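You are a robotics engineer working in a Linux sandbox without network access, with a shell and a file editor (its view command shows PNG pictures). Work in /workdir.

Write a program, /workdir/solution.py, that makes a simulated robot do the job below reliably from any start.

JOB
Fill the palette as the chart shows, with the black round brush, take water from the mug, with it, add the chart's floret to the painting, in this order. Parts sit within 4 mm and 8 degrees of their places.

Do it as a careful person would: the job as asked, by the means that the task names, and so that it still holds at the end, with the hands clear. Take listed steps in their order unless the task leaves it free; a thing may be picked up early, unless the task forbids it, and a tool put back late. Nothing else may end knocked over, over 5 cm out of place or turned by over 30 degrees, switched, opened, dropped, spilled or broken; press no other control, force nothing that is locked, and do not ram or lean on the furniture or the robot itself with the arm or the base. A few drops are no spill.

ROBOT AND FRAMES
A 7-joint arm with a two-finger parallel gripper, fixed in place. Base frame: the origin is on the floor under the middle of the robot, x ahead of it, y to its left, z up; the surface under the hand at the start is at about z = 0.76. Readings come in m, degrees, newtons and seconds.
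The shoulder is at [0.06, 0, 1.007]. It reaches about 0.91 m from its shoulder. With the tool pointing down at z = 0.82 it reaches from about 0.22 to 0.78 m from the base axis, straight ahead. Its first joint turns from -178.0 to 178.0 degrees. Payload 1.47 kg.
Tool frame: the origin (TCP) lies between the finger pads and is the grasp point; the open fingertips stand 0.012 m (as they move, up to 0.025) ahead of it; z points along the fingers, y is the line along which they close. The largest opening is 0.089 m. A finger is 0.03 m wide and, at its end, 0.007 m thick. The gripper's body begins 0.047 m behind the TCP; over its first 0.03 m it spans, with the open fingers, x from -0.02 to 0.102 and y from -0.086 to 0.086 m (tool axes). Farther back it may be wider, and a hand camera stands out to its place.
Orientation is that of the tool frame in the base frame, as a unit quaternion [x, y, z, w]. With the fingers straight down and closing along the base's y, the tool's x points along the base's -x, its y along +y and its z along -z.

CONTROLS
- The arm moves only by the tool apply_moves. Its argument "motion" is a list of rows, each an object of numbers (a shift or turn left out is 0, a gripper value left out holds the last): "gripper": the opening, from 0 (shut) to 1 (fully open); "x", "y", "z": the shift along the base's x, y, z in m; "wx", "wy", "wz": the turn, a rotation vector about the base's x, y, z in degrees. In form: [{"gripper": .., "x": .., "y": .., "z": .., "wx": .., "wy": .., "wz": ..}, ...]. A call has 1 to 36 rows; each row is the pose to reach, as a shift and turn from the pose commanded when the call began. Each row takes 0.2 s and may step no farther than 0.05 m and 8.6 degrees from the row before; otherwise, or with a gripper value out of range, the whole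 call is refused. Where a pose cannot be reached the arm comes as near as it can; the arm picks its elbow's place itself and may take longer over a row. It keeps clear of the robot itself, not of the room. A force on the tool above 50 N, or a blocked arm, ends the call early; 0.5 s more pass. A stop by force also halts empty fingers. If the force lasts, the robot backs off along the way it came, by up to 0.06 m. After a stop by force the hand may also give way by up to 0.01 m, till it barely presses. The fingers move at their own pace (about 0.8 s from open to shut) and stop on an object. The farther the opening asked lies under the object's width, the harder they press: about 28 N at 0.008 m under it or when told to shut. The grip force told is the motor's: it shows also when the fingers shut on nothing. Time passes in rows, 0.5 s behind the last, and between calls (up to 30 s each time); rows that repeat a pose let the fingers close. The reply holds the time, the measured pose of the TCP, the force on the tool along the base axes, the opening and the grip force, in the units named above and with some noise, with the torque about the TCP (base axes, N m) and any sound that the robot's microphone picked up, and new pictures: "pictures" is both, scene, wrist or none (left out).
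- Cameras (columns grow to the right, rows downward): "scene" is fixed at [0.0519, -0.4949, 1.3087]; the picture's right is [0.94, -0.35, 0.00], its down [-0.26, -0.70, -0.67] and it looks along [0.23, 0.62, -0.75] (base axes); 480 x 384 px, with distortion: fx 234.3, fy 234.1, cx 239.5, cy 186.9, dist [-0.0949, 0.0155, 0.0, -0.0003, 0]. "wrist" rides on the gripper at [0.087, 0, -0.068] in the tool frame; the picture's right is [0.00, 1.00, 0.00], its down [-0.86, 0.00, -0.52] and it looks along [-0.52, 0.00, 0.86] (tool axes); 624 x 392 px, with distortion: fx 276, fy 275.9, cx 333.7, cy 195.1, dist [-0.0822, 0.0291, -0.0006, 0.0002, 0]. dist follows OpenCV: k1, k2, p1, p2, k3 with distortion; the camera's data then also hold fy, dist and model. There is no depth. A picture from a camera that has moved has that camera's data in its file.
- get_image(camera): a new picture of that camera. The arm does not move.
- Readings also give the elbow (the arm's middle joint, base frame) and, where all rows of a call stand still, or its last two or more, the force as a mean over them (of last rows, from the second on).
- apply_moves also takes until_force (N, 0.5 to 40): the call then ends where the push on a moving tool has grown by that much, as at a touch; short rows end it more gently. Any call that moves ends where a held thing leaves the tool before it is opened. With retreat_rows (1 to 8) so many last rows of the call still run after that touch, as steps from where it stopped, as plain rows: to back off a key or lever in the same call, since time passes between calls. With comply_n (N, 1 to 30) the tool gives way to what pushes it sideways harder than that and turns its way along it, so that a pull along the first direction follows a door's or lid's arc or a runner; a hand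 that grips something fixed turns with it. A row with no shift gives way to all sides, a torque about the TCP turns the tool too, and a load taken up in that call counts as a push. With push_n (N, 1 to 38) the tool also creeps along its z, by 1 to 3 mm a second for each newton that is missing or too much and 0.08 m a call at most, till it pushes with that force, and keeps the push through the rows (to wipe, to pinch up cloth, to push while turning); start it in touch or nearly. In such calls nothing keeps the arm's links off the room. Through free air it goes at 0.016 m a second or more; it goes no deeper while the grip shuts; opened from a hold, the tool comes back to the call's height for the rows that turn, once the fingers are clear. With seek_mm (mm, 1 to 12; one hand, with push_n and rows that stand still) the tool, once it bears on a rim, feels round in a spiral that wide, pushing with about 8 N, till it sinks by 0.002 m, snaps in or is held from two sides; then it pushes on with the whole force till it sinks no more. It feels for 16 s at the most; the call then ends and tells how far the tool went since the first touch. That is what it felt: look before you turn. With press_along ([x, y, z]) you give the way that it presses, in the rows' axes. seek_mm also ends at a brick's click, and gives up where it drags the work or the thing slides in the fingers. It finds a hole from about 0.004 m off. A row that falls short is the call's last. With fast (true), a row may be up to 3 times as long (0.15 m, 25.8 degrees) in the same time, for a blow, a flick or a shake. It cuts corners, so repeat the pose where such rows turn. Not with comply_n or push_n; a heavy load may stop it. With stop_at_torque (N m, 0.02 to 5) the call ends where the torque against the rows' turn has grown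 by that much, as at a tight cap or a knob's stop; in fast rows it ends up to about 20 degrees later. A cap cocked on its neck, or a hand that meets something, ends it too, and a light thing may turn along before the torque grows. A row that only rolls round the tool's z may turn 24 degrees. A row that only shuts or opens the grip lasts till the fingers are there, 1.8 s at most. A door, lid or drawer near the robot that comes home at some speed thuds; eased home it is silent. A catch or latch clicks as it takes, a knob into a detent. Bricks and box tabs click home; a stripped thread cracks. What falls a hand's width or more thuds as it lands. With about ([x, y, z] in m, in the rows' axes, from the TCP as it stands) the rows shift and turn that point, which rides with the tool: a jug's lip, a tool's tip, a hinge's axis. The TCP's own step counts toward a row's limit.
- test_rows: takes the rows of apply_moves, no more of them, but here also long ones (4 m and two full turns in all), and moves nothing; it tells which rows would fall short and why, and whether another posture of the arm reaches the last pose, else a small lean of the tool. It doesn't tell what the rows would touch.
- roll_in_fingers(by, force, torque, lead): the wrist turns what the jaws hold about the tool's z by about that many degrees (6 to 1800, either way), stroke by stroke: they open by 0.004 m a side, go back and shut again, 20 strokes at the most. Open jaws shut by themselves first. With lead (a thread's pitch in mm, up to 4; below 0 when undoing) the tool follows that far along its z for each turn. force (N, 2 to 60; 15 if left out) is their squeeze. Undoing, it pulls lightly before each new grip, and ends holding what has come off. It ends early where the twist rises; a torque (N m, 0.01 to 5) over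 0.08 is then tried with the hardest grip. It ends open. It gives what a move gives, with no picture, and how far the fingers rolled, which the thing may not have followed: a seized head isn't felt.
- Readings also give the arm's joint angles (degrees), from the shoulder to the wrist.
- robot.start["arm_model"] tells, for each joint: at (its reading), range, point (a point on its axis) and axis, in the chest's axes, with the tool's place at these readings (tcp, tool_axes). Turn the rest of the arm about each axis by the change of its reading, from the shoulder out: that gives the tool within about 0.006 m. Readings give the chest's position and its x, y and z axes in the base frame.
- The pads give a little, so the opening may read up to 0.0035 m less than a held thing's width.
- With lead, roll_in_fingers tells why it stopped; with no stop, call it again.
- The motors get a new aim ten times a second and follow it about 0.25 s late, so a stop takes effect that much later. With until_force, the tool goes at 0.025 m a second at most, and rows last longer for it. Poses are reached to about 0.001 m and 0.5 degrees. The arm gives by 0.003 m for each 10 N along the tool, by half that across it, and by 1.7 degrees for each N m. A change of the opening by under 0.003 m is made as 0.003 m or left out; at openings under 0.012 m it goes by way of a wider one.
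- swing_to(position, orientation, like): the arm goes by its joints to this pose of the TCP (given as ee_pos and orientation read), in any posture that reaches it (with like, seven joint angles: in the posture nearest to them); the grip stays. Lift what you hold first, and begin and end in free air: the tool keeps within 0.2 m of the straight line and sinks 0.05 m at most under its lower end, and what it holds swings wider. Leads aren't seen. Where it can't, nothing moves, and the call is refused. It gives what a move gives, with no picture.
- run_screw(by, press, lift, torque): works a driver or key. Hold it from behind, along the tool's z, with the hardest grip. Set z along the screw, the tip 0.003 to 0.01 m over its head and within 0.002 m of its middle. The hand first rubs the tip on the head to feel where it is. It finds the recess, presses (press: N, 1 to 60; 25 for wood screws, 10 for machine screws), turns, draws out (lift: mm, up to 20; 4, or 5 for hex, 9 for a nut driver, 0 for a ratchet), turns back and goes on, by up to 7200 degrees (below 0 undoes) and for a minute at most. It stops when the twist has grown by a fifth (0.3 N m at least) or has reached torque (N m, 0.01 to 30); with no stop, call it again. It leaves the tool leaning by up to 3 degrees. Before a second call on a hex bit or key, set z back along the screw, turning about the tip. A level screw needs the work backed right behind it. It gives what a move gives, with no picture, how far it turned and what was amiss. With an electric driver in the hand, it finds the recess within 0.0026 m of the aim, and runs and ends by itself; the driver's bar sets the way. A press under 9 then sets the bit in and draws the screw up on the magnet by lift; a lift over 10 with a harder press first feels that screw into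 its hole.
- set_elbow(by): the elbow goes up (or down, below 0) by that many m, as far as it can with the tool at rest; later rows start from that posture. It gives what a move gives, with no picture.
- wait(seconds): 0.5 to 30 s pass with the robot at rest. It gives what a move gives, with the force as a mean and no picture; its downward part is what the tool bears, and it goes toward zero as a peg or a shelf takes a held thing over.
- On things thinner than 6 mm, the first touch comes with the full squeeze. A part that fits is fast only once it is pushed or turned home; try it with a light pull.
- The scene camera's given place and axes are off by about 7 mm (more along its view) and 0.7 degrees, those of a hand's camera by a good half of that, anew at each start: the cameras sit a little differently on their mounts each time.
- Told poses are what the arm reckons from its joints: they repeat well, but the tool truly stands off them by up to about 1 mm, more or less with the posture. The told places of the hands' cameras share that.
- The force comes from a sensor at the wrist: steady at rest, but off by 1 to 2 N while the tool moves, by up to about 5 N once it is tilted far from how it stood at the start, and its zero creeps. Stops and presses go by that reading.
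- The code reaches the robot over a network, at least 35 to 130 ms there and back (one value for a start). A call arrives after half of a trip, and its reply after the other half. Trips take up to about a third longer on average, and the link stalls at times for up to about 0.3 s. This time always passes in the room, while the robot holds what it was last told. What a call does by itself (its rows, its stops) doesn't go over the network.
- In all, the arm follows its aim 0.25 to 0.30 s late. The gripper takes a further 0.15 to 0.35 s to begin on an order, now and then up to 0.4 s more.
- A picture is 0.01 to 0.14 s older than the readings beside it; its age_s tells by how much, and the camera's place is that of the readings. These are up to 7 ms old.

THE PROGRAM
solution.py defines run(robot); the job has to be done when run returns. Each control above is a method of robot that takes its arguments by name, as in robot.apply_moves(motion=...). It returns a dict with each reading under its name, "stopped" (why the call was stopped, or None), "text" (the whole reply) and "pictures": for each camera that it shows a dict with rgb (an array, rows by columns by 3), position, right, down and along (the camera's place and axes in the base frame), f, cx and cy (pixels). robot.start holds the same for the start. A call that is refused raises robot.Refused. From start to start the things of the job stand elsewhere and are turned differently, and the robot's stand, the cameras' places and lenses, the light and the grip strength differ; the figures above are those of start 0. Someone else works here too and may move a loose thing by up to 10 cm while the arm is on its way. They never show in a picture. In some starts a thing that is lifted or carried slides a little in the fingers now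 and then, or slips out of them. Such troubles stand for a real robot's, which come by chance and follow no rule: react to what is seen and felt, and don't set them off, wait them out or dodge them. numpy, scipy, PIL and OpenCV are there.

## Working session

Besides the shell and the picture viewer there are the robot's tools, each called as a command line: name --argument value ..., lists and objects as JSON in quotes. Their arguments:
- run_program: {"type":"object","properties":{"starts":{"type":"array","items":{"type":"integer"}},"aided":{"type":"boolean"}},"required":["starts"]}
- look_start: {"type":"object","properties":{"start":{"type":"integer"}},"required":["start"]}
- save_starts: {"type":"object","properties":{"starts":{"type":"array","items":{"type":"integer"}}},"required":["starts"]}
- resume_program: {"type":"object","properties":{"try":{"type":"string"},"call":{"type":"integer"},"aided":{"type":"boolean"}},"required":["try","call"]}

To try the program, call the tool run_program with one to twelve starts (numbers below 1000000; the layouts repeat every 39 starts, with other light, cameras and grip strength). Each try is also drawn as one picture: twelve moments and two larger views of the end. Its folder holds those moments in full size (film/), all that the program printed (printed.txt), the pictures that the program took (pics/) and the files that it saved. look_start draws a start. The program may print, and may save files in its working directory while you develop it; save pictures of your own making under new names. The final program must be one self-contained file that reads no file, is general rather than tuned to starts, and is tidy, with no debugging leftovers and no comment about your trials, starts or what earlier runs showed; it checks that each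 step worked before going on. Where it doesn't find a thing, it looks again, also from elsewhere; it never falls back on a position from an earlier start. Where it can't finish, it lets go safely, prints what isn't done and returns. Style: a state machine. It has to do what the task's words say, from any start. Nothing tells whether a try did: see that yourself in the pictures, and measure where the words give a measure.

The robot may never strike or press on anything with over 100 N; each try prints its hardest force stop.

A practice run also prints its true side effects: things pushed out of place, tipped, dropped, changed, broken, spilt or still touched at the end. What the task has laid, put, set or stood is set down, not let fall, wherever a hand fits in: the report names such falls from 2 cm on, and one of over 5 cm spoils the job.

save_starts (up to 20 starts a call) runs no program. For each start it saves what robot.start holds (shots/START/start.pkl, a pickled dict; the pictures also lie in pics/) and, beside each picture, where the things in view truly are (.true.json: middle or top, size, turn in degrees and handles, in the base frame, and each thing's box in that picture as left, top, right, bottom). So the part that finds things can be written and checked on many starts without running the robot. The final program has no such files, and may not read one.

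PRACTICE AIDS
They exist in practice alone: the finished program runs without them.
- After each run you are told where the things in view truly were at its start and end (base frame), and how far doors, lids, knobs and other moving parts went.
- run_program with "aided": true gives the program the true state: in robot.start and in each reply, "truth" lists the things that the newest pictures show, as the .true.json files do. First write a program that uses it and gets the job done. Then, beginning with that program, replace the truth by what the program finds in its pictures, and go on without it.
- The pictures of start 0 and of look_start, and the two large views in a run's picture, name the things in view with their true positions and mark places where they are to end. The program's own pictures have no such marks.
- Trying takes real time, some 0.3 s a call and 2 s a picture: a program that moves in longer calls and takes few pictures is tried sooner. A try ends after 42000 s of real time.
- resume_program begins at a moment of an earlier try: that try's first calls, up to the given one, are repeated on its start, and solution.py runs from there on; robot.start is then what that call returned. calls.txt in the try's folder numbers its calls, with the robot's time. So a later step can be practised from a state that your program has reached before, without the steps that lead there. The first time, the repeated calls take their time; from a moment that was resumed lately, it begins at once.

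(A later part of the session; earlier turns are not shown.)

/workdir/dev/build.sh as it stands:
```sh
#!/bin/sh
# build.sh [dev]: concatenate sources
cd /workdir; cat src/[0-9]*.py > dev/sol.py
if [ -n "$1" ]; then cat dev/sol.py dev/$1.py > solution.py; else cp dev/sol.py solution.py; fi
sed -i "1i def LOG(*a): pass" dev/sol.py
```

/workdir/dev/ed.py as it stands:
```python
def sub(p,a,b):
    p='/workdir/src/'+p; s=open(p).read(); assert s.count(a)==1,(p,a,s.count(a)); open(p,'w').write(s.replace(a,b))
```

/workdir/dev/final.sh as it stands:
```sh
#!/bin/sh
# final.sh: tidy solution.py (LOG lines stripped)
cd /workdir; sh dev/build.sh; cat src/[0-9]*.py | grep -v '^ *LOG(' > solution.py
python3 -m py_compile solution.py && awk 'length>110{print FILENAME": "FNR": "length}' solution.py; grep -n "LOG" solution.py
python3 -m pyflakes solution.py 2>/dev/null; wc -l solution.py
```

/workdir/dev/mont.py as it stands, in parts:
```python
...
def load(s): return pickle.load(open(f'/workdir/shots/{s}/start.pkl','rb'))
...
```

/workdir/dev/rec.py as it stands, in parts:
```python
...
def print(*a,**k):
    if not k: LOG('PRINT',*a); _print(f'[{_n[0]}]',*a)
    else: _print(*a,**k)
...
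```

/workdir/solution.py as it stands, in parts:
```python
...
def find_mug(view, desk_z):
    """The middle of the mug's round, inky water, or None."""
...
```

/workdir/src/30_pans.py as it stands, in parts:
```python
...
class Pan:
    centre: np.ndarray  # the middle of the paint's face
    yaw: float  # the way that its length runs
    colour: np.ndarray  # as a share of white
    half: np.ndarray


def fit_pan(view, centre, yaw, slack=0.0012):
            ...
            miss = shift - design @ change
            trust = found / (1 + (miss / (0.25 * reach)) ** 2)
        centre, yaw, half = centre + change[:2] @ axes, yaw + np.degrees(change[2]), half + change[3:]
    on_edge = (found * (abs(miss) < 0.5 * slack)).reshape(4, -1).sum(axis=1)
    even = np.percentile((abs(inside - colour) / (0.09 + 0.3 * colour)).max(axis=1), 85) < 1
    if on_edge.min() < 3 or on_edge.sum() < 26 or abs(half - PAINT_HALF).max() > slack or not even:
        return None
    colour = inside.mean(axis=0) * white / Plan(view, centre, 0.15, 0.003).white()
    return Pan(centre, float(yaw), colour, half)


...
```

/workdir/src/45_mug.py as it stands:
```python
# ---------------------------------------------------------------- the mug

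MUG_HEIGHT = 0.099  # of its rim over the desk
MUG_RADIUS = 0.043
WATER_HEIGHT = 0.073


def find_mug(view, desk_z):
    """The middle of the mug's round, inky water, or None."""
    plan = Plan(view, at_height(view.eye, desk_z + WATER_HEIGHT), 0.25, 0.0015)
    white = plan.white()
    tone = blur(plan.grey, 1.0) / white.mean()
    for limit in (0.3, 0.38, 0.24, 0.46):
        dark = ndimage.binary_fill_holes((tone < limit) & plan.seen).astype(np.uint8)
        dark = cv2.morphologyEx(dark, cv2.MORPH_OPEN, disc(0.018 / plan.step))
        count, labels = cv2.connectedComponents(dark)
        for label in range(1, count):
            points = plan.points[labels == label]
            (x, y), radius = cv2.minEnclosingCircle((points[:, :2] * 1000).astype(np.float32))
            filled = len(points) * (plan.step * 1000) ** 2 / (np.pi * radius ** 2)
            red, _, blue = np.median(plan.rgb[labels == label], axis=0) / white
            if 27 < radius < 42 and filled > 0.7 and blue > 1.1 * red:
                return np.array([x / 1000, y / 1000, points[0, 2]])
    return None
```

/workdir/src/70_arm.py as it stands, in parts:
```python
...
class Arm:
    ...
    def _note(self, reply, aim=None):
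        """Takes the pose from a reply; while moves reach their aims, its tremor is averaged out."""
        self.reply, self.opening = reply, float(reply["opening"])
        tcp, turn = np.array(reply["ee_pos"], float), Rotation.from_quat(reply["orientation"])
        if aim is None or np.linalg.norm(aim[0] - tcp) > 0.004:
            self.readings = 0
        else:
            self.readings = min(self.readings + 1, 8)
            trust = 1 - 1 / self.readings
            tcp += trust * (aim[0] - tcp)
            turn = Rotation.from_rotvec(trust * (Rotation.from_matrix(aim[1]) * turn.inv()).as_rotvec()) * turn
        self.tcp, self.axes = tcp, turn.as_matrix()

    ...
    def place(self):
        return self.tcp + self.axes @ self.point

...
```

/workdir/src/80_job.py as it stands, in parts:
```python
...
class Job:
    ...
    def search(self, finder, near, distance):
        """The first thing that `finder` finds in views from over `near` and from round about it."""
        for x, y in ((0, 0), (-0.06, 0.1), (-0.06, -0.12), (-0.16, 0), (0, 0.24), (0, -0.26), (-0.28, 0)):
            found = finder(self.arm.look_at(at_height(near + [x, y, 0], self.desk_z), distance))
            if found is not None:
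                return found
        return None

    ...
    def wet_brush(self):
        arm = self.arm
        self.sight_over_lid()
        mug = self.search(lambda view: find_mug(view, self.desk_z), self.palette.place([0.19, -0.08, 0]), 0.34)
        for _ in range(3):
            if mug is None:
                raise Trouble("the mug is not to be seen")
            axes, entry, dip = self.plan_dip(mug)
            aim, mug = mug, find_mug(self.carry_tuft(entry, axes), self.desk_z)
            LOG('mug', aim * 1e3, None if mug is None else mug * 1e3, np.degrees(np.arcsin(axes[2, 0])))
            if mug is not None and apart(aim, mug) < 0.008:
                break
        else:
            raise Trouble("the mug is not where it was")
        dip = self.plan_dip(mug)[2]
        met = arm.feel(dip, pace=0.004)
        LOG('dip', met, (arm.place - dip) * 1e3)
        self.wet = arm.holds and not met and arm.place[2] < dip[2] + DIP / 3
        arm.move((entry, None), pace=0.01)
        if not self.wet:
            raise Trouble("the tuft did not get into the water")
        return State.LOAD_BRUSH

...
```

```bash
cd /workdir && sed -n '798p;1356p' solution.py && cat > dev/e1.py <<'EOF'
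from ed import sub
sub('70_arm.py', """            turn = Rotation.from_rotvec(trust * (Rotation.from_matrix(aim[1]) * turn.inv()).as_rotvec()) * turn
""", """            lacking = (Rotation.from_matrix(aim[1]) * turn.inv()).as_rotvec()
            turn = Rotation.from_rotvec(trust * lacking) * turn
""")
sub('70_arm.py', "its tremor is averaged out", "their scatter is averaged out")
sub('80_job.py', """        mug = self.search(lambda view: find_mug(view, self.desk_z), self.palette.place([0.19, -0.08, 0]), 0.34)
""", """        near = self.palette.place([0.19, -0.08, 0])
        mug = self.search(lambda view: find_mug(view, self.desk_z), near, 0.34)
""")
EOF
python3 dev/e1.py; sh dev/final.sh
cat > dev/unused.py <<'EOF'
import ast,re,collections
s=open('/workdir/solution.py').read(); t=ast.parse(s)
names=collections.Counter(re.findall(r'[A-Za-z_][A-Za-z_0-9]*',s))
for n in ast.walk(t):
    if isinstance(n,(ast.FunctionDef,ast.ClassDef)) and names[n.name]<2 and names[n.name.upper()]==0: print('def',n.name)
    if isinstance(n,ast.FunctionDef):
        st={x.id for x in ast.walk(n) if isinstance(x,ast.Name) and isinstance(x.ctx,ast.Store)}|{a.arg for a in n.args.args}
        ld={x.id for x in ast.walk(n) if isinstance(x,ast.Name) and isinstance(x.ctx,ast.Load)}
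        if st-ld-{'_','self'}: print('local',n.name,st-ld-{'_','self'})
for n in t.body:
    if isinstance(n,ast.Assign):
        for x in ast.walk(n):
            if isinstance(x,ast.Name) and isinstance(x.ctx,ast.Store) and names[x.id]<2: print('const',x.id)
    if isinstance(n,(ast.Import,ast.ImportFrom)):
        for a in n.names:
            if names[a.asname or a.name]<2: print('import',a.name)
st={x.attr for x in ast.walk(t) if isinstance(x,ast.Attribute) and isinstance(x.ctx,ast.Store)}
ld={x.attr for x in ast.walk(t) if isinstance(x,ast.Attribute) and isinstance(x.ctx,ast.Load)}
print('attr',st-ld, 'half' in ld)
EOF
python3 dev/unused.py
```

```text
            turn = Rotation.from_rotvec(trust * (Rotation.from_matrix(aim[1]) * turn.inv()).as_rotvec()) * turn
        mug = self.search(lambda view: find_mug(view, self.desk_z), self.palette.place([0.19, -0.08, 0]), 0.34)
1488 solution.py
const MUG_RADIUS
attr set() False
```

```bash
cd /workdir && cat > dev/e1.py <<'EOF'
from ed import sub
sub('45_mug.py', "MUG_RADIUS = 0.043\n", "")
sub('30_pans.py', """    colour: np.ndarray  # as a share of white
    half: np.ndarray
""", """    colour: np.ndarray  # as a share of white
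""")
sub('30_pans.py', "return Pan(centre, float(yaw), colour, half)", "return Pan(centre, float(yaw), colour)")
EOF
python3 dev/e1.py; sh dev/final.sh; python3 dev/unused.py
```

```text
1486 solution.py
attr set() False
```

run_program --starts '[34,35,37,38,1000,2001,3002,4003,5004,6005,7006,8007]'

```text
start 34: the program ran to its end; ended at 488 s after 230 calls; force stops 0; side effects: none; picture: runs/024_start34/film.png
truly, at the start (base frame, m): lemon yellow paint pan middle [0.556, 0.221, 0.764], turned -97.0 degrees; yellow ochre paint pan middle [0.571, -0.174, 0.764], turned -78.0 degrees; orange paint pan middle [0.481, -0.169, 0.764], turned -75.0 degrees; scarlet paint pan middle [0.632, 0.266, 0.764], turned -71.0 degrees; rose paint pan middle [0.56, -0.105, 0.764], turned -94.0 degrees; violet paint pan middle [0.633, 0.203, 0.764], turned -89.0 degrees; ultramarine paint pan middle [0.641, -0.166, 0.764], turned -107.0 degrees; turquoise paint pan middle [0.476, 0.252, 0.764], turned -89.0 degrees; sap green paint pan middle [0.644, -0.118, 0.764], turned -118.0 degrees; burnt sienna paint pan middle [0.501, 0.215, 0.764], turned -81.0 degrees; blue grey paint pan middle [0.577, 0.266, 0.764], turned -96.0 degrees; lamp black paint pan middle [0.474, -0.101, 0.764], turned -93.0 degrees; black round brush middle [0.755, -0.006, 0.774], turned -57.0 degrees; marbled mug middle [0.787, -0.192, 0.812], turned -98.0 degrees; begun flower painting middle [0.8, 0.047, 0.769], its own corners [[0.728, 0.125, 0.769], [0.701, 0.009, 0.769], [0.871, -0.031, 0.769], [0.898, 0.085, 0.769]], 100% lying open; blotting cloth middle [0.588, -0.337, 0.763], its own corners [[0.496, -0.258, 0.763], [0.508, -0.425, 0.763], [0.675, -0.414,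 0.766], [0.663, -0.248, 0.763]], 100% lying open
truly, at the end (base frame, m): lemon yellow paint pan middle [0.612, 0.145, 0.766], turned -101.0 degrees; yellow ochre paint pan middle [0.604, 0.107, 0.766], turned -101.0 degrees; orange paint pan middle [0.597, 0.069, 0.766], turned -101.0 degrees; scarlet paint pan middle [0.59, 0.03, 0.766], turned -101.0 degrees; rose paint pan middle [0.582, -0.006, 0.766], turned -101.0 degrees; violet paint pan middle [0.576, -0.044, 0.766], turned -100.0 degrees; ultramarine paint pan middle [0.573, 0.152, 0.766], turned -101.0 degrees; turquoise paint pan middle [0.566, 0.114, 0.766], turned -101.0 degrees; sap green paint pan middle [0.559, 0.077, 0.766], turned -101.0 degrees; burnt sienna paint pan middle [0.552, 0.038, 0.766], turned -101.0 degrees; blue grey paint pan middle [0.545, 0.001, 0.766], turned -100.0 degrees; lamp black paint pan middle [0.536, -0.037, 0.766], turned -102.0 degrees; black round brush middle [0.756, -0.007, 0.774], turned -58.0 degrees; marbled mug middle [0.787, -0.192, 0.812], turned -98.0 degrees; begun flower painting middle [0.799, 0.047, 0.769], its own corners [[0.728, 0.125, 0.769], [0.701, 0.009, 0.769], [0.871, -0.031, 0.769], [0.898, 0.085, 0.769]], 100% lying open; folding palette middle [0.574, 0.054, 0.766], turned -101.0 degrees
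truly, parts that move: palette lid turns from 0 (shut) to 180 (open) degrees: 180 at the start, 180 to 180 on the way, 180 at the end; pad cover turns from 0 (shut) to 184 (open) degrees: -0 at the start, -0 to -0 on the way, -0 at the end; brush tuft turns from 0 (shut) to 75 (open) degrees: 0 at the start, 0 to 0 on the way, 0 at the end
The job is done.

start 35: the program ran to its end; ended at 493 s after 247 calls; force stops 0; side effects: none; picture: runs/024_start35/film.png
truly, at the start (base frame, m): lemon yellow paint pan middle [0.512, 0.27, 0.764], turned -78.0 degrees; yellow ochre paint pan middle [0.5, -0.12, 0.764], turned -71.0 degrees; orange paint pan middle [0.425, -0.14, 0.764], turned -81.0 degrees; scarlet paint pan middle [0.586, 0.309, 0.764], turned -77.0 degrees; rose paint pan middle [0.52, -0.069, 0.764], turned -95.0 degrees; violet paint pan middle [0.592, 0.261, 0.764], turned -78.0 degrees; ultramarine paint pan middle [0.551, -0.146, 0.764], turned -97.0 degrees; turquoise paint pan middle [0.424, 0.332, 0.764], turned -92.0 degrees; sap green paint pan middle [0.584, -0.057, 0.764], turned -96.0 degrees; burnt sienna paint pan middle [0.431, 0.264, 0.764], turned -89.0 degrees; blue grey paint pan middle [0.514, 0.316, 0.764], turned -90.0 degrees; lamp black paint pan middle [0.433, -0.074, 0.764], turned -63.0 degrees; black round brush middle [0.705, 0.044, 0.774], turned -57.0 degrees; marbled mug middle [0.728, -0.158, 0.812], turned -73.0 degrees; begun flower painting middle [0.75, 0.097, 0.769], its own corners [[0.678, 0.175, 0.769], [0.651, 0.059, 0.769], [0.821, 0.019, 0.769], [0.848, 0.135, 0.769]], 100% lying open; folding palette middle [0.524, 0.103, 0.766], turned -101.0 degrees
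truly, at the end (base frame, m): lemon yellow paint pan middle [0.56, 0.193, 0.766], turned -102.0 degrees; yellow ochre paint pan middle [0.555, 0.156, 0.766], turned -101.0 degrees; orange paint pan middle [0.547, 0.117, 0.766], turned -101.0 degrees; scarlet paint pan middle [0.54, 0.079, 0.766], turned -101.0 degrees; rose paint pan middle [0.533, 0.042, 0.766], turned -101.0 degrees; violet paint pan middle [0.527, 0.005, 0.766], turned -101.0 degrees; ultramarine paint pan middle [0.524, 0.2, 0.766], turned -101.0 degrees; turquoise paint pan middle [0.515, 0.162, 0.766], turned -101.0 degrees; sap green paint pan middle [0.51, 0.125, 0.766], turned -101.0 degrees; burnt sienna paint pan middle [0.503, 0.087, 0.766], turned -101.0 degrees; blue grey paint pan middle [0.494, 0.049, 0.766], turned -100.0 degrees; lamp black paint pan middle [0.488, 0.01, 0.766], turned -101.0 degrees; black round brush middle [0.707, 0.043, 0.774], turned -57.0 degrees; marbled mug middle [0.728, -0.158, 0.812], turned -73.0 degrees; begun flower painting middle [0.75, 0.097, 0.769], its own corners [[0.679, 0.175, 0.769], [0.652, 0.06, 0.769], [0.822, 0.019, 0.769], [0.849, 0.135, 0.769]], 100% lying open; folding palette middle [0.524, 0.102, 0.766], turned -101.0 degrees
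truly, parts that move: palette lid turns from 0 (shut) to 180 (open) degrees: 180 at the start, 180 to 180 on the way, 180 at the end; brush tuft turns from 0 (shut) to 75 (open) degrees: 0 at the start, 0 to 0 on the way, 0 at the end; pad cover turns from 0 (shut) to 184 (open) degrees: -0 at the start, -0 to -0 on the way, -0 at the end
The job is done.

start 37: the program ran to its end; ended at 487 s after 238 calls; force stops 0; side effects: none; picture: runs/024_start37/film.png
truly, at the start (base frame, m): lemon yellow paint pan middle [0.51, 0.315, 0.764], turned -81.0 degrees; yellow ochre paint pan middle [0.516, -0.099, 0.764], turned -79.0 degrees; orange paint pan middle [0.467, -0.072, 0.764], turned -77.0 degrees; scarlet paint pan middle [0.585, 0.37, 0.764], turned -93.0 degrees; rose paint pan middle [0.521, -0.039, 0.764], turned -93.0 degrees; violet paint pan middle [0.565, 0.331, 0.764], turned -90.0 degrees; ultramarine paint pan middle [0.601, -0.083, 0.764], turned -81.0 degrees; turquoise paint pan middle [0.424, 0.371, 0.764], turned -100.0 degrees; sap green paint pan middle [0.571, -0.03, 0.764], turned -103.0 degrees; burnt sienna paint pan middle [0.45, 0.321, 0.764], turned -99.0 degrees; blue grey paint pan middle [0.496, 0.364, 0.764], turned -79.0 degrees; lamp black paint pan middle [0.463, -0.033, 0.764], turned -93.0 degrees; black round brush middle [0.705, 0.094, 0.774], turned -57.0 degrees; marbled mug middle [0.76, -0.065, 0.812], turned -87.0 degrees; begun flower painting middle [0.75, 0.147, 0.769], its own corners [[0.678, 0.225, 0.769], [0.651, 0.109, 0.769], [0.821, 0.069, 0.769], [0.848, 0.185, 0.769]], 100% lying open; blotting cloth middle [0.538, -0.237, 0.763], its own corners [[0.446, -0.158, 0.763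], [0.458, -0.325, 0.763], [0.625, -0.314, 0.766], [0.613, -0.148, 0.763]], 100% lying open
truly, at the end (base frame, m): lemon yellow paint pan middle [0.563, 0.244, 0.766], turned -101.0 degrees; yellow ochre paint pan middle [0.555, 0.208, 0.766], turned -101.0 degrees; orange paint pan middle [0.548, 0.169, 0.766], turned -100.0 degrees; scarlet paint pan middle [0.541, 0.131, 0.766], turned -100.0 degrees; rose paint pan middle [0.534, 0.094, 0.766], turned -101.0 degrees; violet paint pan middle [0.527, 0.056, 0.766], turned -100.0 degrees; ultramarine paint pan middle [0.525, 0.253, 0.766], turned -101.0 degrees; turquoise paint pan middle [0.517, 0.215, 0.766], turned -101.0 degrees; sap green paint pan middle [0.509, 0.178, 0.766], turned -101.0 degrees; burnt sienna paint pan middle [0.502, 0.139, 0.766], turned -100.0 degrees; blue grey paint pan middle [0.495, 0.101, 0.766], turned -101.0 degrees; lamp black paint pan middle [0.489, 0.064, 0.766], turned -101.0 degrees; black round brush middle [0.708, 0.095, 0.774], turned -57.0 degrees; marbled mug middle [0.76, -0.065, 0.812], turned -87.0 degrees; begun flower painting middle [0.75, 0.147, 0.769], its own corners [[0.678, 0.225, 0.769], [0.651, 0.109, 0.769], [0.822, 0.07, 0.769], [0.849, 0.185, 0.769]], 100% lying open; folding palette middle [0.525, 0.155, 0.766], turned -101.0 degrees
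truly, parts that move: palette lid turns from 0 (shut) to 180 (open) degrees: 180 at the start, 180 to 180 on the way, 180 at the end; pad cover turns from 0 (shut) to 184 (open) degrees: -0 at the start, -0 to -0 on the way, -0 at the end; brush tuft turns from 0 (shut) to 75 (open) degrees: 0 at the start, 0 to 0 on the way, 0 at the end
The job is done.

start 38: the program ran to its end; ended at 487 s after 227 calls; force stops 0; side effects: none; picture: runs/024_start38/film.png
truly, at the start (base frame, m): lemon yellow paint pan middle [0.569, 0.161, 0.764], turned -87.0 degrees; yellow ochre paint pan middle [0.551, -0.217, 0.764], turned -90.0 degrees; orange paint pan middle [0.48, -0.227, 0.764], turned -88.0 degrees; scarlet paint pan middle [0.629, 0.222, 0.764], turned -95.0 degrees; rose paint pan middle [0.564, -0.172, 0.764], turned -97.0 degrees; violet paint pan middle [0.643, 0.171, 0.764], turned -99.0 degrees; ultramarine paint pan middle [0.637, -0.25, 0.764], turned -104.0 degrees; turquoise paint pan middle [0.493, 0.233, 0.764], turned -116.0 degrees; sap green paint pan middle [0.633, -0.167, 0.764], turned -93.0 degrees; burnt sienna paint pan middle [0.476, 0.186, 0.764], turned -78.0 degrees; blue grey paint pan middle [0.543, 0.213, 0.764], turned -85.0 degrees; lamp black paint pan middle [0.486, -0.171, 0.764], turned -95.0 degrees; black round brush middle [0.755, -0.056, 0.774], turned -57.0 degrees; marbled mug middle [0.777, -0.24, 0.812], turned -99.0 degrees; begun flower painting middle [0.799, -0.003, 0.769], its own corners [[0.728, 0.075, 0.769], [0.701, -0.041, 0.769], [0.871, -0.081, 0.769], [0.898, 0.035, 0.769]], 100% lying open; folding palette middle [0.574, 0.003, 0.766], turned -101.0 degrees
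truly, at the end (base frame, m): lemon yellow paint pan middle [0.613, 0.094, 0.766], turned -101.0 degrees; yellow ochre paint pan middle [0.605, 0.055, 0.766], turned -101.0 degrees; orange paint pan middle [0.598, 0.018, 0.766], turned -101.0 degrees; scarlet paint pan middle [0.59, -0.02, 0.766], turned -101.0 degrees; rose paint pan middle [0.584, -0.057, 0.766], turned -101.0 degrees; violet paint pan middle [0.576, -0.096, 0.766], turned -101.0 degrees; ultramarine paint pan middle [0.574, 0.101, 0.766], turned -101.0 degrees; turquoise paint pan middle [0.567, 0.063, 0.766], turned -101.0 degrees; sap green paint pan middle [0.559, 0.025, 0.766], turned -102.0 degrees; burnt sienna paint pan middle [0.553, -0.013, 0.766], turned -101.0 degrees; blue grey paint pan middle [0.545, -0.05, 0.766], turned -100.0 degrees; lamp black paint pan middle [0.538, -0.089, 0.766], turned -101.0 degrees; black round brush middle [0.756, -0.056, 0.774], turned -57.0 degrees; marbled mug middle [0.777, -0.24, 0.812], turned -99.0 degrees; begun flower painting middle [0.799, -0.003, 0.769], its own corners [[0.727, 0.075, 0.769], [0.701, -0.041, 0.769], [0.871, -0.08, 0.769], [0.898, 0.035, 0.769]], 100% lying open; folding palette middle [0.574, 0.003, 0.766], turned -101.0 degrees
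truly, parts that move: palette lid turns from 0 (shut) to 180 (open) degrees: 180 at the start, 180 to 180 on the way, 180 at the end; pad cover turns from 0 (shut) to 184 (open) degrees: -0 at the start, -0 to -0 on the way, -0 at the end; brush tuft turns from 0 (shut) to 75 (open) degrees: -0 at the start, -0 to -0 on the way, 0 at the end
The job is done.

start 1000: the program ran to its end; ended at 499 s after 243 calls; force stops 0; side effects: none; picture: runs/024_start1000/film.png
truly, at the start (base frame, m): lemon yellow paint pan middle [0.518, 0.27, 0.764], turned -88.0 degrees; yellow ochre paint pan middle [0.499, -0.12, 0.764], turned -75.0 degrees; orange paint pan middle [0.427, -0.121, 0.764], turned -101.0 degrees; scarlet paint pan middle [0.593, 0.318, 0.764], turned -95.0 degrees; rose paint pan middle [0.518, -0.067, 0.764], turned -83.0 degrees; violet paint pan middle [0.566, 0.266, 0.764], turned -77.0 degrees; ultramarine paint pan middle [0.563, -0.127, 0.764], turned -86.0 degrees; turquoise paint pan middle [0.445, 0.331, 0.764], turned -88.0 degrees; sap green paint pan middle [0.576, -0.066, 0.764], turned -97.0 degrees; burnt sienna paint pan middle [0.458, 0.284, 0.764], turned -114.0 degrees; blue grey paint pan middle [0.522, 0.319, 0.764], turned -102.0 degrees; lamp black paint pan middle [0.468, -0.062, 0.764], turned -87.0 degrees; black round brush middle [0.705, 0.044, 0.774], turned -57.0 degrees; marbled mug middle [0.724, -0.167, 0.812], turned -81.0 degrees; begun flower painting middle [0.75, 0.097, 0.769], its own corners [[0.678, 0.175, 0.769], [0.651, 0.059, 0.769], [0.821, 0.019, 0.769], [0.848, 0.135, 0.769]], 100% lying open; folding palette middle [0.524, 0.103, 0.766], turned -101.0 degrees
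truly, at the end (base frame, m): lemon yellow paint pan middle [0.563, 0.194, 0.766], turned -101.0 degrees; yellow ochre paint pan middle [0.557, 0.156, 0.766], turned -101.0 degrees; orange paint pan middle [0.549, 0.119, 0.766], turned -101.0 degrees; scarlet paint pan middle [0.542, 0.081, 0.766], turned -101.0 degrees; rose paint pan middle [0.535, 0.043, 0.766], turned -101.0 degrees; violet paint pan middle [0.528, 0.004, 0.766], turned -101.0 degrees; ultramarine paint pan middle [0.524, 0.201, 0.766], turned -101.0 degrees; turquoise paint pan middle [0.517, 0.163, 0.766], turned -102.0 degrees; sap green paint pan middle [0.51, 0.126, 0.766], turned -100.0 degrees; burnt sienna paint pan middle [0.502, 0.087, 0.766], turned -101.0 degrees; blue grey paint pan middle [0.496, 0.049, 0.766], turned -101.0 degrees; lamp black paint pan middle [0.49, 0.012, 0.766], turned -100.0 degrees; black round brush middle [0.705, 0.044, 0.774], turned -57.0 degrees; marbled mug middle [0.724, -0.167, 0.812], turned -81.0 degrees; begun flower painting middle [0.75, 0.097, 0.769], its own corners [[0.679, 0.175, 0.769], [0.651, 0.059, 0.769], [0.822, 0.019, 0.769], [0.849, 0.135, 0.769]], 100% lying open; folding palette middle [0.526, 0.103, 0.766], turned -101.0 degrees
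truly, parts that move: palette lid turns from 0 (shut) to 180 (open) degrees: 180 at the start, 180 to 180 on the way, 180 at the end; brush tuft turns from 0 (shut) to 75 (open) degrees: 0 at the start, 0 to 0 on the way, 0 at the end; pad cover turns from 0 (shut) to 184 (open) degrees: -0 at the start, -0 to -0 on the way, -0 at the end
The job is done.

start 2001: the program ran to its end; ended at 495 s after 232 calls; force stops 0; side effects: none; picture: runs/024_start2001/film.png
truly, at the start (base frame, m): lemon yellow paint pan middle [0.55, 0.226, 0.764], turned -81.0 degrees; yellow ochre paint pan middle [0.564, -0.167, 0.764], turned -88.0 degrees; orange paint pan middle [0.477, -0.18, 0.764], turned -63.0 degrees; scarlet paint pan middle [0.62, 0.271, 0.764], turned -94.0 degrees; rose paint pan middle [0.57, -0.123, 0.764], turned -89.0 degrees; violet paint pan middle [0.615, 0.233, 0.764], turned -102.0 degrees; ultramarine paint pan middle [0.641, -0.158, 0.764], turned -84.0 degrees; turquoise paint pan middle [0.491, 0.276, 0.764], turned -83.0 degrees; sap green paint pan middle [0.644, -0.115, 0.764], turned -95.0 degrees; burnt sienna paint pan middle [0.495, 0.208, 0.764], turned -92.0 degrees; blue grey paint pan middle [0.559, 0.265, 0.764], turned -92.0 degrees; lamp black paint pan middle [0.479, -0.125, 0.764], turned -112.0 degrees; black round brush middle [0.755, -0.006, 0.774], turned -57.0 degrees; marbled mug middle [0.791, -0.185, 0.812], turned -94.0 degrees; begun flower painting middle [0.799, 0.047, 0.769], its own corners [[0.728, 0.125, 0.769], [0.701, 0.01, 0.769], [0.871, -0.031, 0.769], [0.898, 0.085, 0.769]], 100% lying open; folding palette middle [0.574, 0.053, 0.766], turned -101.0 degrees
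truly, at the end (base frame, m): lemon yellow paint pan middle [0.611, 0.143, 0.766], turned -101.0 degrees; yellow ochre paint pan middle [0.604, 0.105, 0.766], turned -101.0 degrees; orange paint pan middle [0.598, 0.067, 0.766], turned -101.0 degrees; scarlet paint pan middle [0.59, 0.029, 0.766], turned -101.0 degrees; rose paint pan middle [0.584, -0.009, 0.766], turned -100.0 degrees; violet paint pan middle [0.576, -0.047, 0.766], turned -101.0 degrees; ultramarine paint pan middle [0.573, 0.149, 0.766], turned -99.0 degrees; turquoise paint pan middle [0.566, 0.112, 0.766], turned -100.0 degrees; sap green paint pan middle [0.559, 0.075, 0.766], turned -101.0 degrees; burnt sienna paint pan middle [0.553, 0.036, 0.766], turned -101.0 degrees; blue grey paint pan middle [0.545, -0.002, 0.766], turned -101.0 degrees; lamp black paint pan middle [0.538, -0.04, 0.766], turned -100.0 degrees; black round brush middle [0.757, -0.006, 0.774], turned -56.0 degrees; marbled mug middle [0.791, -0.185, 0.812], turned -94.0 degrees; begun flower painting middle [0.8, 0.047, 0.769], its own corners [[0.728, 0.125, 0.769], [0.701, 0.009, 0.769], [0.872, -0.03, 0.769], [0.899, 0.086, 0.769]], 100% lying open; folding palette middle [0.574, 0.051, 0.766], turned -100.0 degrees
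truly, parts that move: palette lid turns from 0 (shut) to 180 (open) degrees: 180 at the start, 180 to 180 on the way, 180 at the end; pad cover turns from 0 (shut) to 184 (open) degrees: -0 at the start, -0 to -0 on the way, -0 at the end; brush tuft turns from 0 (shut) to 75 (open) degrees: 0 at the start, 0 to 0 on the way, 0 at the end
The job is done.

start 3002: the program ran to its end; ended at 465 s after 226 calls; force stops 0; side effects: none; picture: runs/024_start3002/film.png
truly, at the start (base frame, m): lemon yellow paint pan middle [0.569, 0.161, 0.764], turned -87.0 degrees; yellow ochre paint pan middle [0.551, -0.217, 0.764], turned -90.0 degrees; orange paint pan middle [0.48, -0.227, 0.764], turned -88.0 degrees; scarlet paint pan middle [0.629, 0.222, 0.764], turned -95.0 degrees; rose paint pan middle [0.564, -0.172, 0.764], turned -97.0 degrees; violet paint pan middle [0.643, 0.171, 0.764], turned -99.0 degrees; ultramarine paint pan middle [0.637, -0.25, 0.764], turned -104.0 degrees; turquoise paint pan middle [0.493, 0.233, 0.764], turned -116.0 degrees; sap green paint pan middle [0.633, -0.167, 0.764], turned -93.0 degrees; burnt sienna paint pan middle [0.476, 0.186, 0.764], turned -78.0 degrees; blue grey paint pan middle [0.543, 0.213, 0.764], turned -85.0 degrees; lamp black paint pan middle [0.486, -0.171, 0.764], turned -95.0 degrees; black round brush middle [0.755, -0.056, 0.774], turned -57.0 degrees; marbled mug middle [0.777, -0.24, 0.812], turned -99.0 degrees; begun flower painting middle [0.799, -0.003, 0.769], its own corners [[0.728, 0.075, 0.769], [0.701, -0.041, 0.769], [0.871, -0.081, 0.769], [0.898, 0.035, 0.769]], 100% lying open; graphite pencil middle [0.59, 0.345, 0.764], turned 4.0 degrees
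truly, at the end (base frame, m): lemon yellow paint pan middle [0.612, 0.092, 0.766], turned -101.0 degrees; yellow ochre paint pan middle [0.605, 0.054, 0.766], turned -101.0 degrees; orange paint pan middle [0.597, 0.016, 0.766], turned -101.0 degrees; scarlet paint pan middle [0.591, -0.021, 0.766], turned -101.0 degrees; rose paint pan middle [0.582, -0.06, 0.766], turned -100.0 degrees; violet paint pan middle [0.576, -0.098, 0.766], turned -100.0 degrees; ultramarine paint pan middle [0.574, 0.099, 0.766], turned -101.0 degrees; turquoise paint pan middle [0.566, 0.061, 0.766], turned -101.0 degrees; sap green paint pan middle [0.559, 0.023, 0.766], turned -101.0 degrees; burnt sienna paint pan middle [0.553, -0.014, 0.766], turned -101.0 degrees; blue grey paint pan middle [0.545, -0.052, 0.766], turned -101.0 degrees; lamp black paint pan middle [0.537, -0.091, 0.766], turned -100.0 degrees; black round brush middle [0.755, -0.056, 0.774], turned -56.0 degrees; marbled mug middle [0.777, -0.24, 0.812], turned -99.0 degrees; begun flower painting middle [0.799, -0.003, 0.769], its own corners [[0.728, 0.075, 0.769], [0.701, -0.041, 0.769], [0.871, -0.081, 0.769], [0.898, 0.035, 0.769]], 100% lying open; folding palette middle [0.574, 0.001, 0.766], turned -101.0 degrees
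truly, parts that move: palette lid turns from 0 (shut) to 180 (open) degrees: 180 at the start, 180 to 180 on the way, 180 at the end; pad cover turns from 0 (shut) to 184 (open) degrees: -0 at the start, -0 to -0 on the way, -0 at the end; brush tuft turns from 0 (shut) to 75 (open) degrees: 0 at the start, 0 to 0 on the way, 0 at the end
The job is done.

start 4003: the program ran to its end; ended at 482 s after 235 calls; force stops 0; side effects: none; picture: runs/024_start4003/film.png
truly, at the start (base frame, m): lemon yellow paint pan middle [0.518, 0.27, 0.764], turned -88.0 degrees; yellow ochre paint pan middle [0.499, -0.12, 0.764], turned -75.0 degrees; orange paint pan middle [0.427, -0.121, 0.764], turned -101.0 degrees; scarlet paint pan middle [0.593, 0.318, 0.764], turned -95.0 degrees; rose paint pan middle [0.518, -0.067, 0.764], turned -83.0 degrees; violet paint pan middle [0.566, 0.266, 0.764], turned -77.0 degrees; ultramarine paint pan middle [0.563, -0.127, 0.764], turned -86.0 degrees; turquoise paint pan middle [0.445, 0.331, 0.764], turned -88.0 degrees; sap green paint pan middle [0.576, -0.066, 0.764], turned -97.0 degrees; burnt sienna paint pan middle [0.458, 0.284, 0.764], turned -114.0 degrees; blue grey paint pan middle [0.522, 0.319, 0.764], turned -102.0 degrees; lamp black paint pan middle [0.468, -0.062, 0.764], turned -87.0 degrees; black round brush middle [0.705, 0.044, 0.774], turned -57.0 degrees; marbled mug middle [0.724, -0.167, 0.812], turned -81.0 degrees; begun flower painting middle [0.75, 0.097, 0.769], its own corners [[0.678, 0.175, 0.769], [0.651, 0.059, 0.769], [0.821, 0.019, 0.769], [0.848, 0.135, 0.769]], 100% lying open; folding palette middle [0.524, 0.103, 0.766], turned -101.0 degrees
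truly, at the end (base frame, m): lemon yellow paint pan middle [0.562, 0.194, 0.766], turned -101.0 degrees; yellow ochre paint pan middle [0.556, 0.156, 0.766], turned -102.0 degrees; orange paint pan middle [0.548, 0.119, 0.766], turned -101.0 degrees; scarlet paint pan middle [0.542, 0.081, 0.766], turned -101.0 degrees; rose paint pan middle [0.535, 0.044, 0.766], turned -101.0 degrees; violet paint pan middle [0.527, 0.006, 0.766], turned -101.0 degrees; ultramarine paint pan middle [0.525, 0.2, 0.766], turned -101.0 degrees; turquoise paint pan middle [0.518, 0.164, 0.766], turned -101.0 degrees; sap green paint pan middle [0.51, 0.125, 0.766], turned -101.0 degrees; burnt sienna paint pan middle [0.503, 0.088, 0.766], turned -101.0 degrees; blue grey paint pan middle [0.496, 0.05, 0.766], turned -101.0 degrees; lamp black paint pan middle [0.49, 0.012, 0.766], turned -101.0 degrees; black round brush middle [0.706, 0.044, 0.774], turned -57.0 degrees; marbled mug middle [0.724, -0.167, 0.812], turned -81.0 degrees; begun flower painting middle [0.75, 0.097, 0.769], its own corners [[0.679, 0.175, 0.769], [0.651, 0.06, 0.769], [0.821, 0.019, 0.769], [0.849, 0.134, 0.769]], 100% lying open; folding palette middle [0.526, 0.103, 0.766], turned -101.0 degrees
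truly, parts that move: palette lid turns from 0 (shut) to 180 (open) degrees: 180 at the start, 180 to 180 on the way, 180 at the end; pad cover turns from 0 (shut) to 184 (open) degrees: -0 at the start, -0 to -0 on the way, -0 at the end; brush tuft turns from 0 (shut) to 75 (open) degrees: 0 at the start, 0 to 0 on the way, 0 at the end; brush tuft turns from 0 (shut) to 75 (open) degrees: 0 at the start, 0 to 0 on the way, 0 at the end; brush tuft turns from 0 (shut) to 75 (open) degrees: 0 at the start, 0 to 0 on the way, 0 at the end; brush tuft turns from 0 (shut) to 75 (open) degrees: 0 at the start, 0 to 0 on the way, 0 at the end
The job is done.

start 5004: the program ran to its end; ended at 492 s after 233 calls; force stops 0; side effects: none; picture: runs/024_start5004/film.png
truly, at the start (base frame, m): lemon yellow paint pan middle [0.55, 0.226, 0.764], turned -81.0 degrees; yellow ochre paint pan middle [0.564, -0.167, 0.764], turned -88.0 degrees; orange paint pan middle [0.477, -0.18, 0.764], turned -63.0 degrees; scarlet paint pan middle [0.62, 0.271, 0.764], turned -94.0 degrees; rose paint pan middle [0.57, -0.123, 0.764], turned -89.0 degrees; violet paint pan middle [0.615, 0.233, 0.764], turned -102.0 degrees; ultramarine paint pan middle [0.641, -0.158, 0.764], turned -84.0 degrees; turquoise paint pan middle [0.491, 0.276, 0.764], turned -83.0 degrees; sap green paint pan middle [0.644, -0.115, 0.764], turned -95.0 degrees; burnt sienna paint pan middle [0.495, 0.208, 0.764], turned -92.0 degrees; blue grey paint pan middle [0.559, 0.265, 0.764], turned -92.0 degrees; lamp black paint pan middle [0.479, -0.125, 0.764], turned -112.0 degrees; black round brush middle [0.755, -0.006, 0.774], turned -57.0 degrees; marbled mug middle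 [0.791, -0.185, 0.812], turned -94.0 degrees; begun flower painting middle [0.8, 0.047, 0.769], its own corners [[0.728, 0.125, 0.769], [0.701, 0.009, 0.769], [0.871, -0.031, 0.769], [0.898, 0.085, 0.769]], 100% lying open; folding palette middle [0.574, 0.053, 0.766], turned -101.0 degrees
truly, at the end (base frame, m): lemon yellow paint pan middle [0.611, 0.144, 0.766], turned -101.0 degrees; yellow ochre paint pan middle [0.603, 0.107, 0.766], turned -100.0 degrees; orange paint pan middle [0.596, 0.069, 0.766], turned -101.0 degrees; scarlet paint pan middle [0.588, 0.031, 0.766], turned -101.0 degrees; rose paint pan middle [0.582, -0.007, 0.766], turned -101.0 degrees; violet paint pan middle [0.575, -0.045, 0.766], turned -101.0 degrees; ultramarine paint pan middle [0.572, 0.152, 0.766], turned -101.0 degrees; turquoise paint pan middle [0.565, 0.114, 0.766], turned -101.0 degrees; sap green paint pan middle [0.557, 0.076, 0.766], turned -101.0 degrees; burnt sienna paint pan middle [0.551, 0.038, 0.766], turned -101.0 degrees; blue grey paint pan middle [0.543, 0.0, 0.766], turned -101.0 degrees; lamp black paint pan middle [0.536, -0.038, 0.766], turned -101.0 degrees; black round brush middle [0.756, -0.006, 0.774], turned -57.0 degrees; marbled mug middle [0.791, -0.185, 0.812], turned -94.0 degrees; begun flower painting middle [0.8, 0.047, 0.769], its own corners [[0.729, 0.125, 0.769], [0.701, 0.009, 0.769], [0.871, -0.031, 0.769], [0.899, 0.085, 0.769]], 100% lying open; folding palette middle [0.573, 0.054, 0.766], turned -101.0 degrees
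truly, parts that move: palette lid turns from 0 (shut) to 180 (open) degrees: 180 at the start, 180 to 180 on the way, 180 at the end; pad cover turns from 0 (shut) to 184 (open) degrees: -0 at the start, -0 to -0 on the way, -0 at the end; brush tuft turns from 0 (shut) to 75 (open) degrees: -0 at the start, -0 to -0 on the way, -0 at the end
The job is done.

start 6005: the program ran to its end; ended at 457 s after 226 calls; force stops 0; side effects: none; picture: runs/024_start6005/film.png
truly, at the start (base frame, m): lemon yellow paint pan middle [0.569, 0.161, 0.764], turned -87.0 degrees; yellow ochre paint pan middle [0.551, -0.217, 0.764], turned -90.0 degrees; orange paint pan middle [0.48, -0.227, 0.764], turned -88.0 degrees; scarlet paint pan middle [0.629, 0.222, 0.764], turned -95.0 degrees; rose paint pan middle [0.564, -0.172, 0.764], turned -97.0 degrees; violet paint pan middle [0.643, 0.171, 0.764], turned -99.0 degrees; ultramarine paint pan middle [0.637, -0.25, 0.764], turned -104.0 degrees; turquoise paint pan middle [0.493, 0.233, 0.764], turned -116.0 degrees; sap green paint pan middle [0.633, -0.167, 0.764], turned -93.0 degrees; burnt sienna paint pan middle [0.476, 0.186, 0.764], turned -78.0 degrees; blue grey paint pan middle [0.543, 0.213, 0.764], turned -85.0 degrees; lamp black paint pan middle [0.486, -0.171, 0.764], turned -95.0 degrees; black round brush middle [0.755, -0.056, 0.774], turned -57.0 degrees; marbled mug middle [0.777, -0.24, 0.812], turned -99.0 degrees; begun flower painting middle [0.799, -0.003, 0.769], its own corners [[0.728, 0.075, 0.769], [0.701, -0.041, 0.769], [0.871, -0.081, 0.769], [0.898, 0.035, 0.769]], 100% lying open; eraser middle [0.58, 0.27, 0.766], turned -20.0 degrees
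truly, at the end (base frame, m): lemon yellow paint pan middle [0.611, 0.095, 0.766], turned -101.0 degrees; yellow ochre paint pan middle [0.604, 0.057, 0.766], turned -101.0 degrees; orange paint pan middle [0.596, 0.019, 0.766], turned -101.0 degrees; scarlet paint pan middle [0.589, -0.019, 0.766], turned -101.0 degrees; rose paint pan middle [0.583, -0.057, 0.766], turned -101.0 degrees; violet paint pan middle [0.575, -0.094, 0.766], turned -101.0 degrees; ultramarine paint pan middle [0.573, 0.102, 0.766], turned -101.0 degrees; turquoise paint pan middle [0.566, 0.064, 0.766], turned -101.0 degrees; sap green paint pan middle [0.558, 0.026, 0.766], turned -101.0 degrees; burnt sienna paint pan middle [0.55, -0.012, 0.766], turned -101.0 degrees; blue grey paint pan middle [0.544, -0.049, 0.766], turned -101.0 degrees; lamp black paint pan middle [0.537, -0.087, 0.766], turned -101.0 degrees; black round brush middle [0.756, -0.057, 0.774], turned -57.0 degrees; marbled mug middle [0.777, -0.24, 0.812], turned -99.0 degrees; begun flower painting middle [0.8, -0.003, 0.769], its own corners [[0.728, 0.075, 0.769], [0.701, -0.041, 0.769], [0.871, -0.081, 0.769], [0.899, 0.035, 0.769]], 100% lying open; folding palette middle [0.574, 0.004, 0.766], turned -101.0 degrees
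truly, parts that move: palette lid turns from 0 (shut) to 180 (open) degrees: 180 at the start, 180 to 180 on the way, 180 at the end; pad cover turns from 0 (shut) to 184 (open) degrees: -0 at the start, -0 to -0 on the way, -0 at the end; brush tuft turns from 0 (shut) to 75 (open) degrees: 0 at the start, 0 to 0 on the way, 0 at the end
The job is done.

start 7006: the program ran to its end; ended at 541 s after 263 calls; force stops 0; side effects: none; picture: runs/024_start7006/film.png
truly, at the start (base frame, m): lemon yellow paint pan middle [0.518, 0.27, 0.764], turned -88.0 degrees; yellow ochre paint pan middle [0.499, -0.12, 0.764], turned -75.0 degrees; orange paint pan middle [0.427, -0.121, 0.764], turned -101.0 degrees; scarlet paint pan middle [0.593, 0.318, 0.764], turned -95.0 degrees; rose paint pan middle [0.518, -0.067, 0.764], turned -83.0 degrees; violet paint pan middle [0.566, 0.266, 0.764], turned -77.0 degrees; ultramarine paint pan middle [0.563, -0.127, 0.764], turned -86.0 degrees; turquoise paint pan middle [0.445, 0.331, 0.764], turned -88.0 degrees; sap green paint pan middle [0.576, -0.066, 0.764], turned -97.0 degrees; burnt sienna paint pan middle [0.458, 0.284, 0.764], turned -114.0 degrees; blue grey paint pan middle [0.522, 0.319, 0.764], turned -102.0 degrees; lamp black paint pan middle [0.468, -0.062, 0.764], turned -87.0 degrees; black round brush middle [0.705, 0.044, 0.774], turned -57.0 degrees; marbled mug middle [0.724, -0.167, 0.812], turned -81.0 degrees; begun flower painting middle [0.75, 0.097, 0.769], its own corners [[0.678, 0.175, 0.769], [0.651, 0.059, 0.769], [0.821, 0.019, 0.769], [0.848, 0.135, 0.769]], 100% lying open; eraser middle [0.53, 0.37, 0.766], turned -20.0 degrees
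truly, at the end (base frame, m): lemon yellow paint pan middle [0.562, 0.194, 0.766], turned -101.0 degrees; yellow ochre paint pan middle [0.555, 0.156, 0.766], turned -101.0 degrees; orange paint pan middle [0.547, 0.118, 0.766], turned -101.0 degrees; scarlet paint pan middle [0.541, 0.081, 0.766], turned -101.0 degrees; rose paint pan middle [0.533, 0.042, 0.766], turned -101.0 degrees; violet paint pan middle [0.525, 0.006, 0.766], turned -101.0 degrees; ultramarine paint pan middle [0.524, 0.201, 0.766], turned -101.0 degrees; turquoise paint pan middle [0.517, 0.165, 0.766], turned -101.0 degrees; sap green paint pan middle [0.508, 0.125, 0.766], turned -101.0 degrees; burnt sienna paint pan middle [0.502, 0.088, 0.766], turned -101.0 degrees; blue grey paint pan middle [0.495, 0.049, 0.766], turned -101.0 degrees; lamp black paint pan middle [0.488, 0.012, 0.766], turned -101.0 degrees; black round brush middle [0.705, 0.044, 0.774], turned -57.0 degrees; marbled mug middle [0.724, -0.167, 0.812], turned -81.0 degrees; begun flower painting middle [0.75, 0.097, 0.769], its own corners [[0.678, 0.175, 0.769], [0.651, 0.059, 0.769], [0.821, 0.019, 0.769], [0.848, 0.135, 0.769]], 100% lying open; folding palette middle [0.524, 0.103, 0.766], turned -101.0 degrees
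truly, parts that move: palette lid turns from 0 (shut) to 180 (open) degrees: 180 at the start, 180 to 180 on the way, 180 at the end; brush tuft turns from 0 (shut) to 75 (open) degrees: 0 at the start, 0 to 0 on the way, 0 at the end; pad cover turns from 0 (shut) to 184 (open) degrees: -0 at the start, -0 to -0 on the way, -0 at the end
GRIP_PAN: the fingers missed the pan
The job is done.

start 8007: the program ran to its end; ended at 122 s after 57 calls; force stops 0; side effects: none; picture: runs/024_start8007/film.png
truly, at the start (base frame, m): lemon yellow paint pan middle [0.55, 0.226, 0.764], turned -81.0 degrees; yellow ochre paint pan middle [0.564, -0.167, 0.764], turned -88.0 degrees; orange paint pan middle [0.477, -0.18, 0.764], turned -63.0 degrees; scarlet paint pan middle [0.62, 0.271, 0.764], turned -94.0 degrees; rose paint pan middle [0.57, -0.123, 0.764], turned -89.0 degrees; violet paint pan middle [0.615, 0.233, 0.764], turned -102.0 degrees; ultramarine paint pan middle [0.641, -0.158, 0.764], turned -84.0 degrees; turquoise paint pan middle [0.491, 0.276, 0.764], turned -83.0 degrees; sap green paint pan middle [0.644, -0.115, 0.764], turned -95.0 degrees; burnt sienna paint pan middle [0.495, 0.208, 0.764], turned -92.0 degrees; blue grey paint pan middle [0.559, 0.265, 0.764], turned -92.0 degrees; lamp black paint pan middle [0.479, -0.125, 0.764], turned -112.0 degrees; black round brush middle [0.755, -0.006, 0.774], turned -57.0 degrees; marbled mug middle [0.791, -0.185, 0.812], turned -94.0 degrees; begun flower painting middle [0.799, 0.047, 0.769], its own corners [[0.728, 0.125, 0.769], [0.701, 0.01, 0.769], [0.871, -0.031, 0.769], [0.898, 0.085, 0.769]], 100% lying open; eraser middle [0.58, 0.32, 0.766], turned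 -20.0 degrees
truly, at the end (base frame, m): yellow ochre paint pan middle [0.564, -0.167, 0.764], turned -88.0 degrees; orange paint pan middle [0.477, -0.18, 0.764], turned -63.0 degrees; scarlet paint pan middle [0.62, 0.271, 0.764], turned -94.0 degrees; rose paint pan middle [0.57, -0.123, 0.764], turned -89.0 degrees; violet paint pan middle [0.615, 0.233, 0.764], turned -102.0 degrees; ultramarine paint pan middle [0.641, -0.158, 0.764], turned -84.0 degrees; sap green paint pan middle [0.644, -0.115, 0.764], turned -95.0 degrees; blue grey paint pan middle [0.559, 0.265, 0.764], turned -92.0 degrees; lamp black paint pan middle [0.479, -0.125, 0.764], turned -112.0 degrees; black round brush middle [0.755, -0.006, 0.774], turned -57.0 degrees; marbled mug middle [0.791, -0.185, 0.812], turned -94.0 degrees; begun flower painting middle [0.799, 0.047, 0.769], its own corners [[0.728, 0.125, 0.769], [0.701, 0.01, 0.769], [0.871, -0.031, 0.769], [0.898, 0.085, 0.769]], 100% lying open; folding palette middle [0.574, 0.054, 0.766], turned -101.0 degrees; palette lid middle [0.663, 0.036, 0.762], turned to 180.0 degrees (shut 0.0, open 180.0); eraser middle [0.58, 0.32, 0.766], turned -20.0 degrees; dark red round brush middle [0.756, -0.135, 0.783], turned -52.0 degrees
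truly, parts that move: palette lid turns from 0 (shut) to 180 (open) degrees: 180 at the start, 180 to 180 on the way, 180 at the end; pad cover turns from 0 (shut) to 184 (open) degrees: -0 at the start, -0 to -0 on the way, -0 at the end
READ_CHART: a move fell short
READ_CHART: a move fell short
READ_CHART: a move fell short
READ_CHART: a move fell short
Not done: filling the palette, taking water from the mug, painting the floret.
```

```bash
cd /workdir; cat runs/024_start8007/calls.txt | tr '\n' ';' | cut -c1-1800; echo; ls runs/024_start8007/pics | grep png | tr '\n' ' '; for f in runs/024_start8007/pics/*wrist.json; do echo $f $(python3 -c "
import json,sys; j=json.load(open('$f')); print(j['position'],j['along'])"); done; cat dev/show.py
```

```text
1 3.6 s apply_moves;2 7.2 s apply_moves;3 9.4 s apply_moves;4 11.4 s apply_moves;5 17.9 s apply_moves;6 21.4 s apply_moves;7 26.7 s apply_moves;8 29.0 s apply_moves;9 35.7 s swing_to;10 36.9 s apply_moves;11 39.9 s apply_moves;12 41.4 s apply_moves;13 47.9 s swing_to;14 49.1 s apply_moves;15 50.5 s apply_moves;16 52.8 s apply_moves;17 54.6 s apply_moves;18 55.4 s swing_to;19 57.2 s apply_moves;20 60.8 s apply_moves;21 62.1 s apply_moves;22 63.6 s swing_to;23 64.8 s apply_moves;24 66.6 s apply_moves;25 67.9 s apply_moves;26 69.0 s swing_to;27 70.2 s apply_moves;28 72.8 s apply_moves;29 74.1 s apply_moves;30 79.3 s swing_to;31 80.5 s apply_moves;32 81.7 s apply_moves;33 83.0 s apply_moves;34 84.2 s apply_moves;35 86.1 s apply_moves;36 87.3 s apply_moves;37 93.2 s swing_to;38 94.4 s apply_moves;39 96.0 s apply_moves;40 97.3 s apply_moves;41 98.2 s swing_to;42 99.3 s apply_moves;43 101.2 s apply_moves;44 102.4 s apply_moves;45 103.2 s swing_to;46 104.5 s apply_moves;47 107.1 s apply_moves;48 108.4 s apply_moves;49 113.8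 s swing_to;50 115.0 s apply_moves;51 116.4 s apply_moves;52 117.6 s apply_moves;53 118.9 s apply_moves;54 120.7 s apply_moves;55 121.9 s apply_moves;

000_scene.png 000_wrist.png 005_wrist.png 006_wrist.png 008_wrist.png 009_wrist.png 015_wrist.png 027_wrist.png 032_wrist.png 037_wrist.png 043_wrist.png 047_wrist.png 053_wrist.png 058_wrist.png 062_wrist.png 068_wrist.png 072_wrist.png runs/024_start8007/pics/000_wrist.json [0.3423, 0.3183, 1.1371] [0.5174, -0.0005, -0.8558]
runs/024_start8007/pics/005_wrist.json [0.5015, 0.0378, 1.1101] [-0.0085, 0.0012, -1.0]
runs/024_start8007/pics/006_wrist.json [0.5835, 0.0485, 0.9698] [-0.1473, 0.0296, -0.9886]
runs/024_start8007/pics/008_wrist.json [0.5521, 0.1515, 0.945] [0.1277, -0.5002, -0.8564]
runs/024_start8007/pics/009_wrist.json [0.509, -0.0151, 0.9441] [0.3518, 0.3803, -0.8554]
runs/024_start8007/pics/015_wrist.json [0.5391, 0.0633, 0.9687] [0.1929, -0.0413, -0.9804]
runs/024_start8007/pics/027_wrist.json [0.5007, 0.0764, 1.0736] [-0.7125, 0.2425, -0.6584]
runs/024_start8007/pics/032_wrist.json [0.5153, 0.1024, 1.0734] [-0.5712, 0.4926, -0.6567]
runs/024_start8007/pics/037_wrist.json [0.4986, 0.0385, 1.0734] [-0.7466, -0.1132, -0.6557]
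runs/024_start8007/pics/043_wrist.json [0.5062, 0.041, 1.126] [-0.7482, -0.0767, -0.6591]
runs/024_start8007/pics/047_wrist.json [0.5066, 0.0543, 1.1064] [-0.7558, 0.0466, -0.6532]
runs/024_start8007/pics/053_wrist.json [0.5005, 0.0765, 1.0734] [-0.7149, 0.2353, -0.6586]
runs/024_start8007/pics/058_wrist.json [0.5153, 0.1027, 1.073] [-0.5671, 0.4902, -0.6619]
runs/024_start8007/pics/062_wrist.json [0.4975, 0.0385, 1.0739] [-0.7456, -0.1157, -0.6562]
runs/024_start8007/pics/068_wrist.json [0.5068, 0.0412, 1.1251] [-0.7534, -0.0765, -0.6531]
runs/024_start8007/pics/072_wrist.json [0.5055, 0.0534, 1.1061] [-0.7528, 0.0464, -0.6566]
import pickle,cv2,sys,numpy as np
# show.py out scale files...
out,sc=sys.argv[1],float(sys.argv[2])
ims=[]
for f in sys.argv[3:]:
    if f.endswith('.pkl'):
        p=list(pickle.load(open(f,'rb'))['pictures'].values())[0]['rgb'][...,::-1]
    else: p=cv2.imread(f)
    if p.shape[1]==624: p=p[::-1,::-1]
    ims.append(cv2.resize(p,None,fx=sc,fy=sc,interpolation=cv2.INTER_CUBIC))
nc=max(1,int(1900//ims[0].shape[1])); nc=min(nc,len(ims))
H=max(i.shape[0] for i in ims);W=max(i.shape[1] for i in ims)
ims=[cv2.copyMakeBorder(i,0,H-i.shape[0],0,W-i.shape[1],0) for i in ims]
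while len(ims)%nc: ims.append(np.zeros_like(ims[0]))
cv2.imwrite(out,np.vstack([np.hstack(ims[i:i+nc]) for i in range(0,len(ims),nc)]))
```

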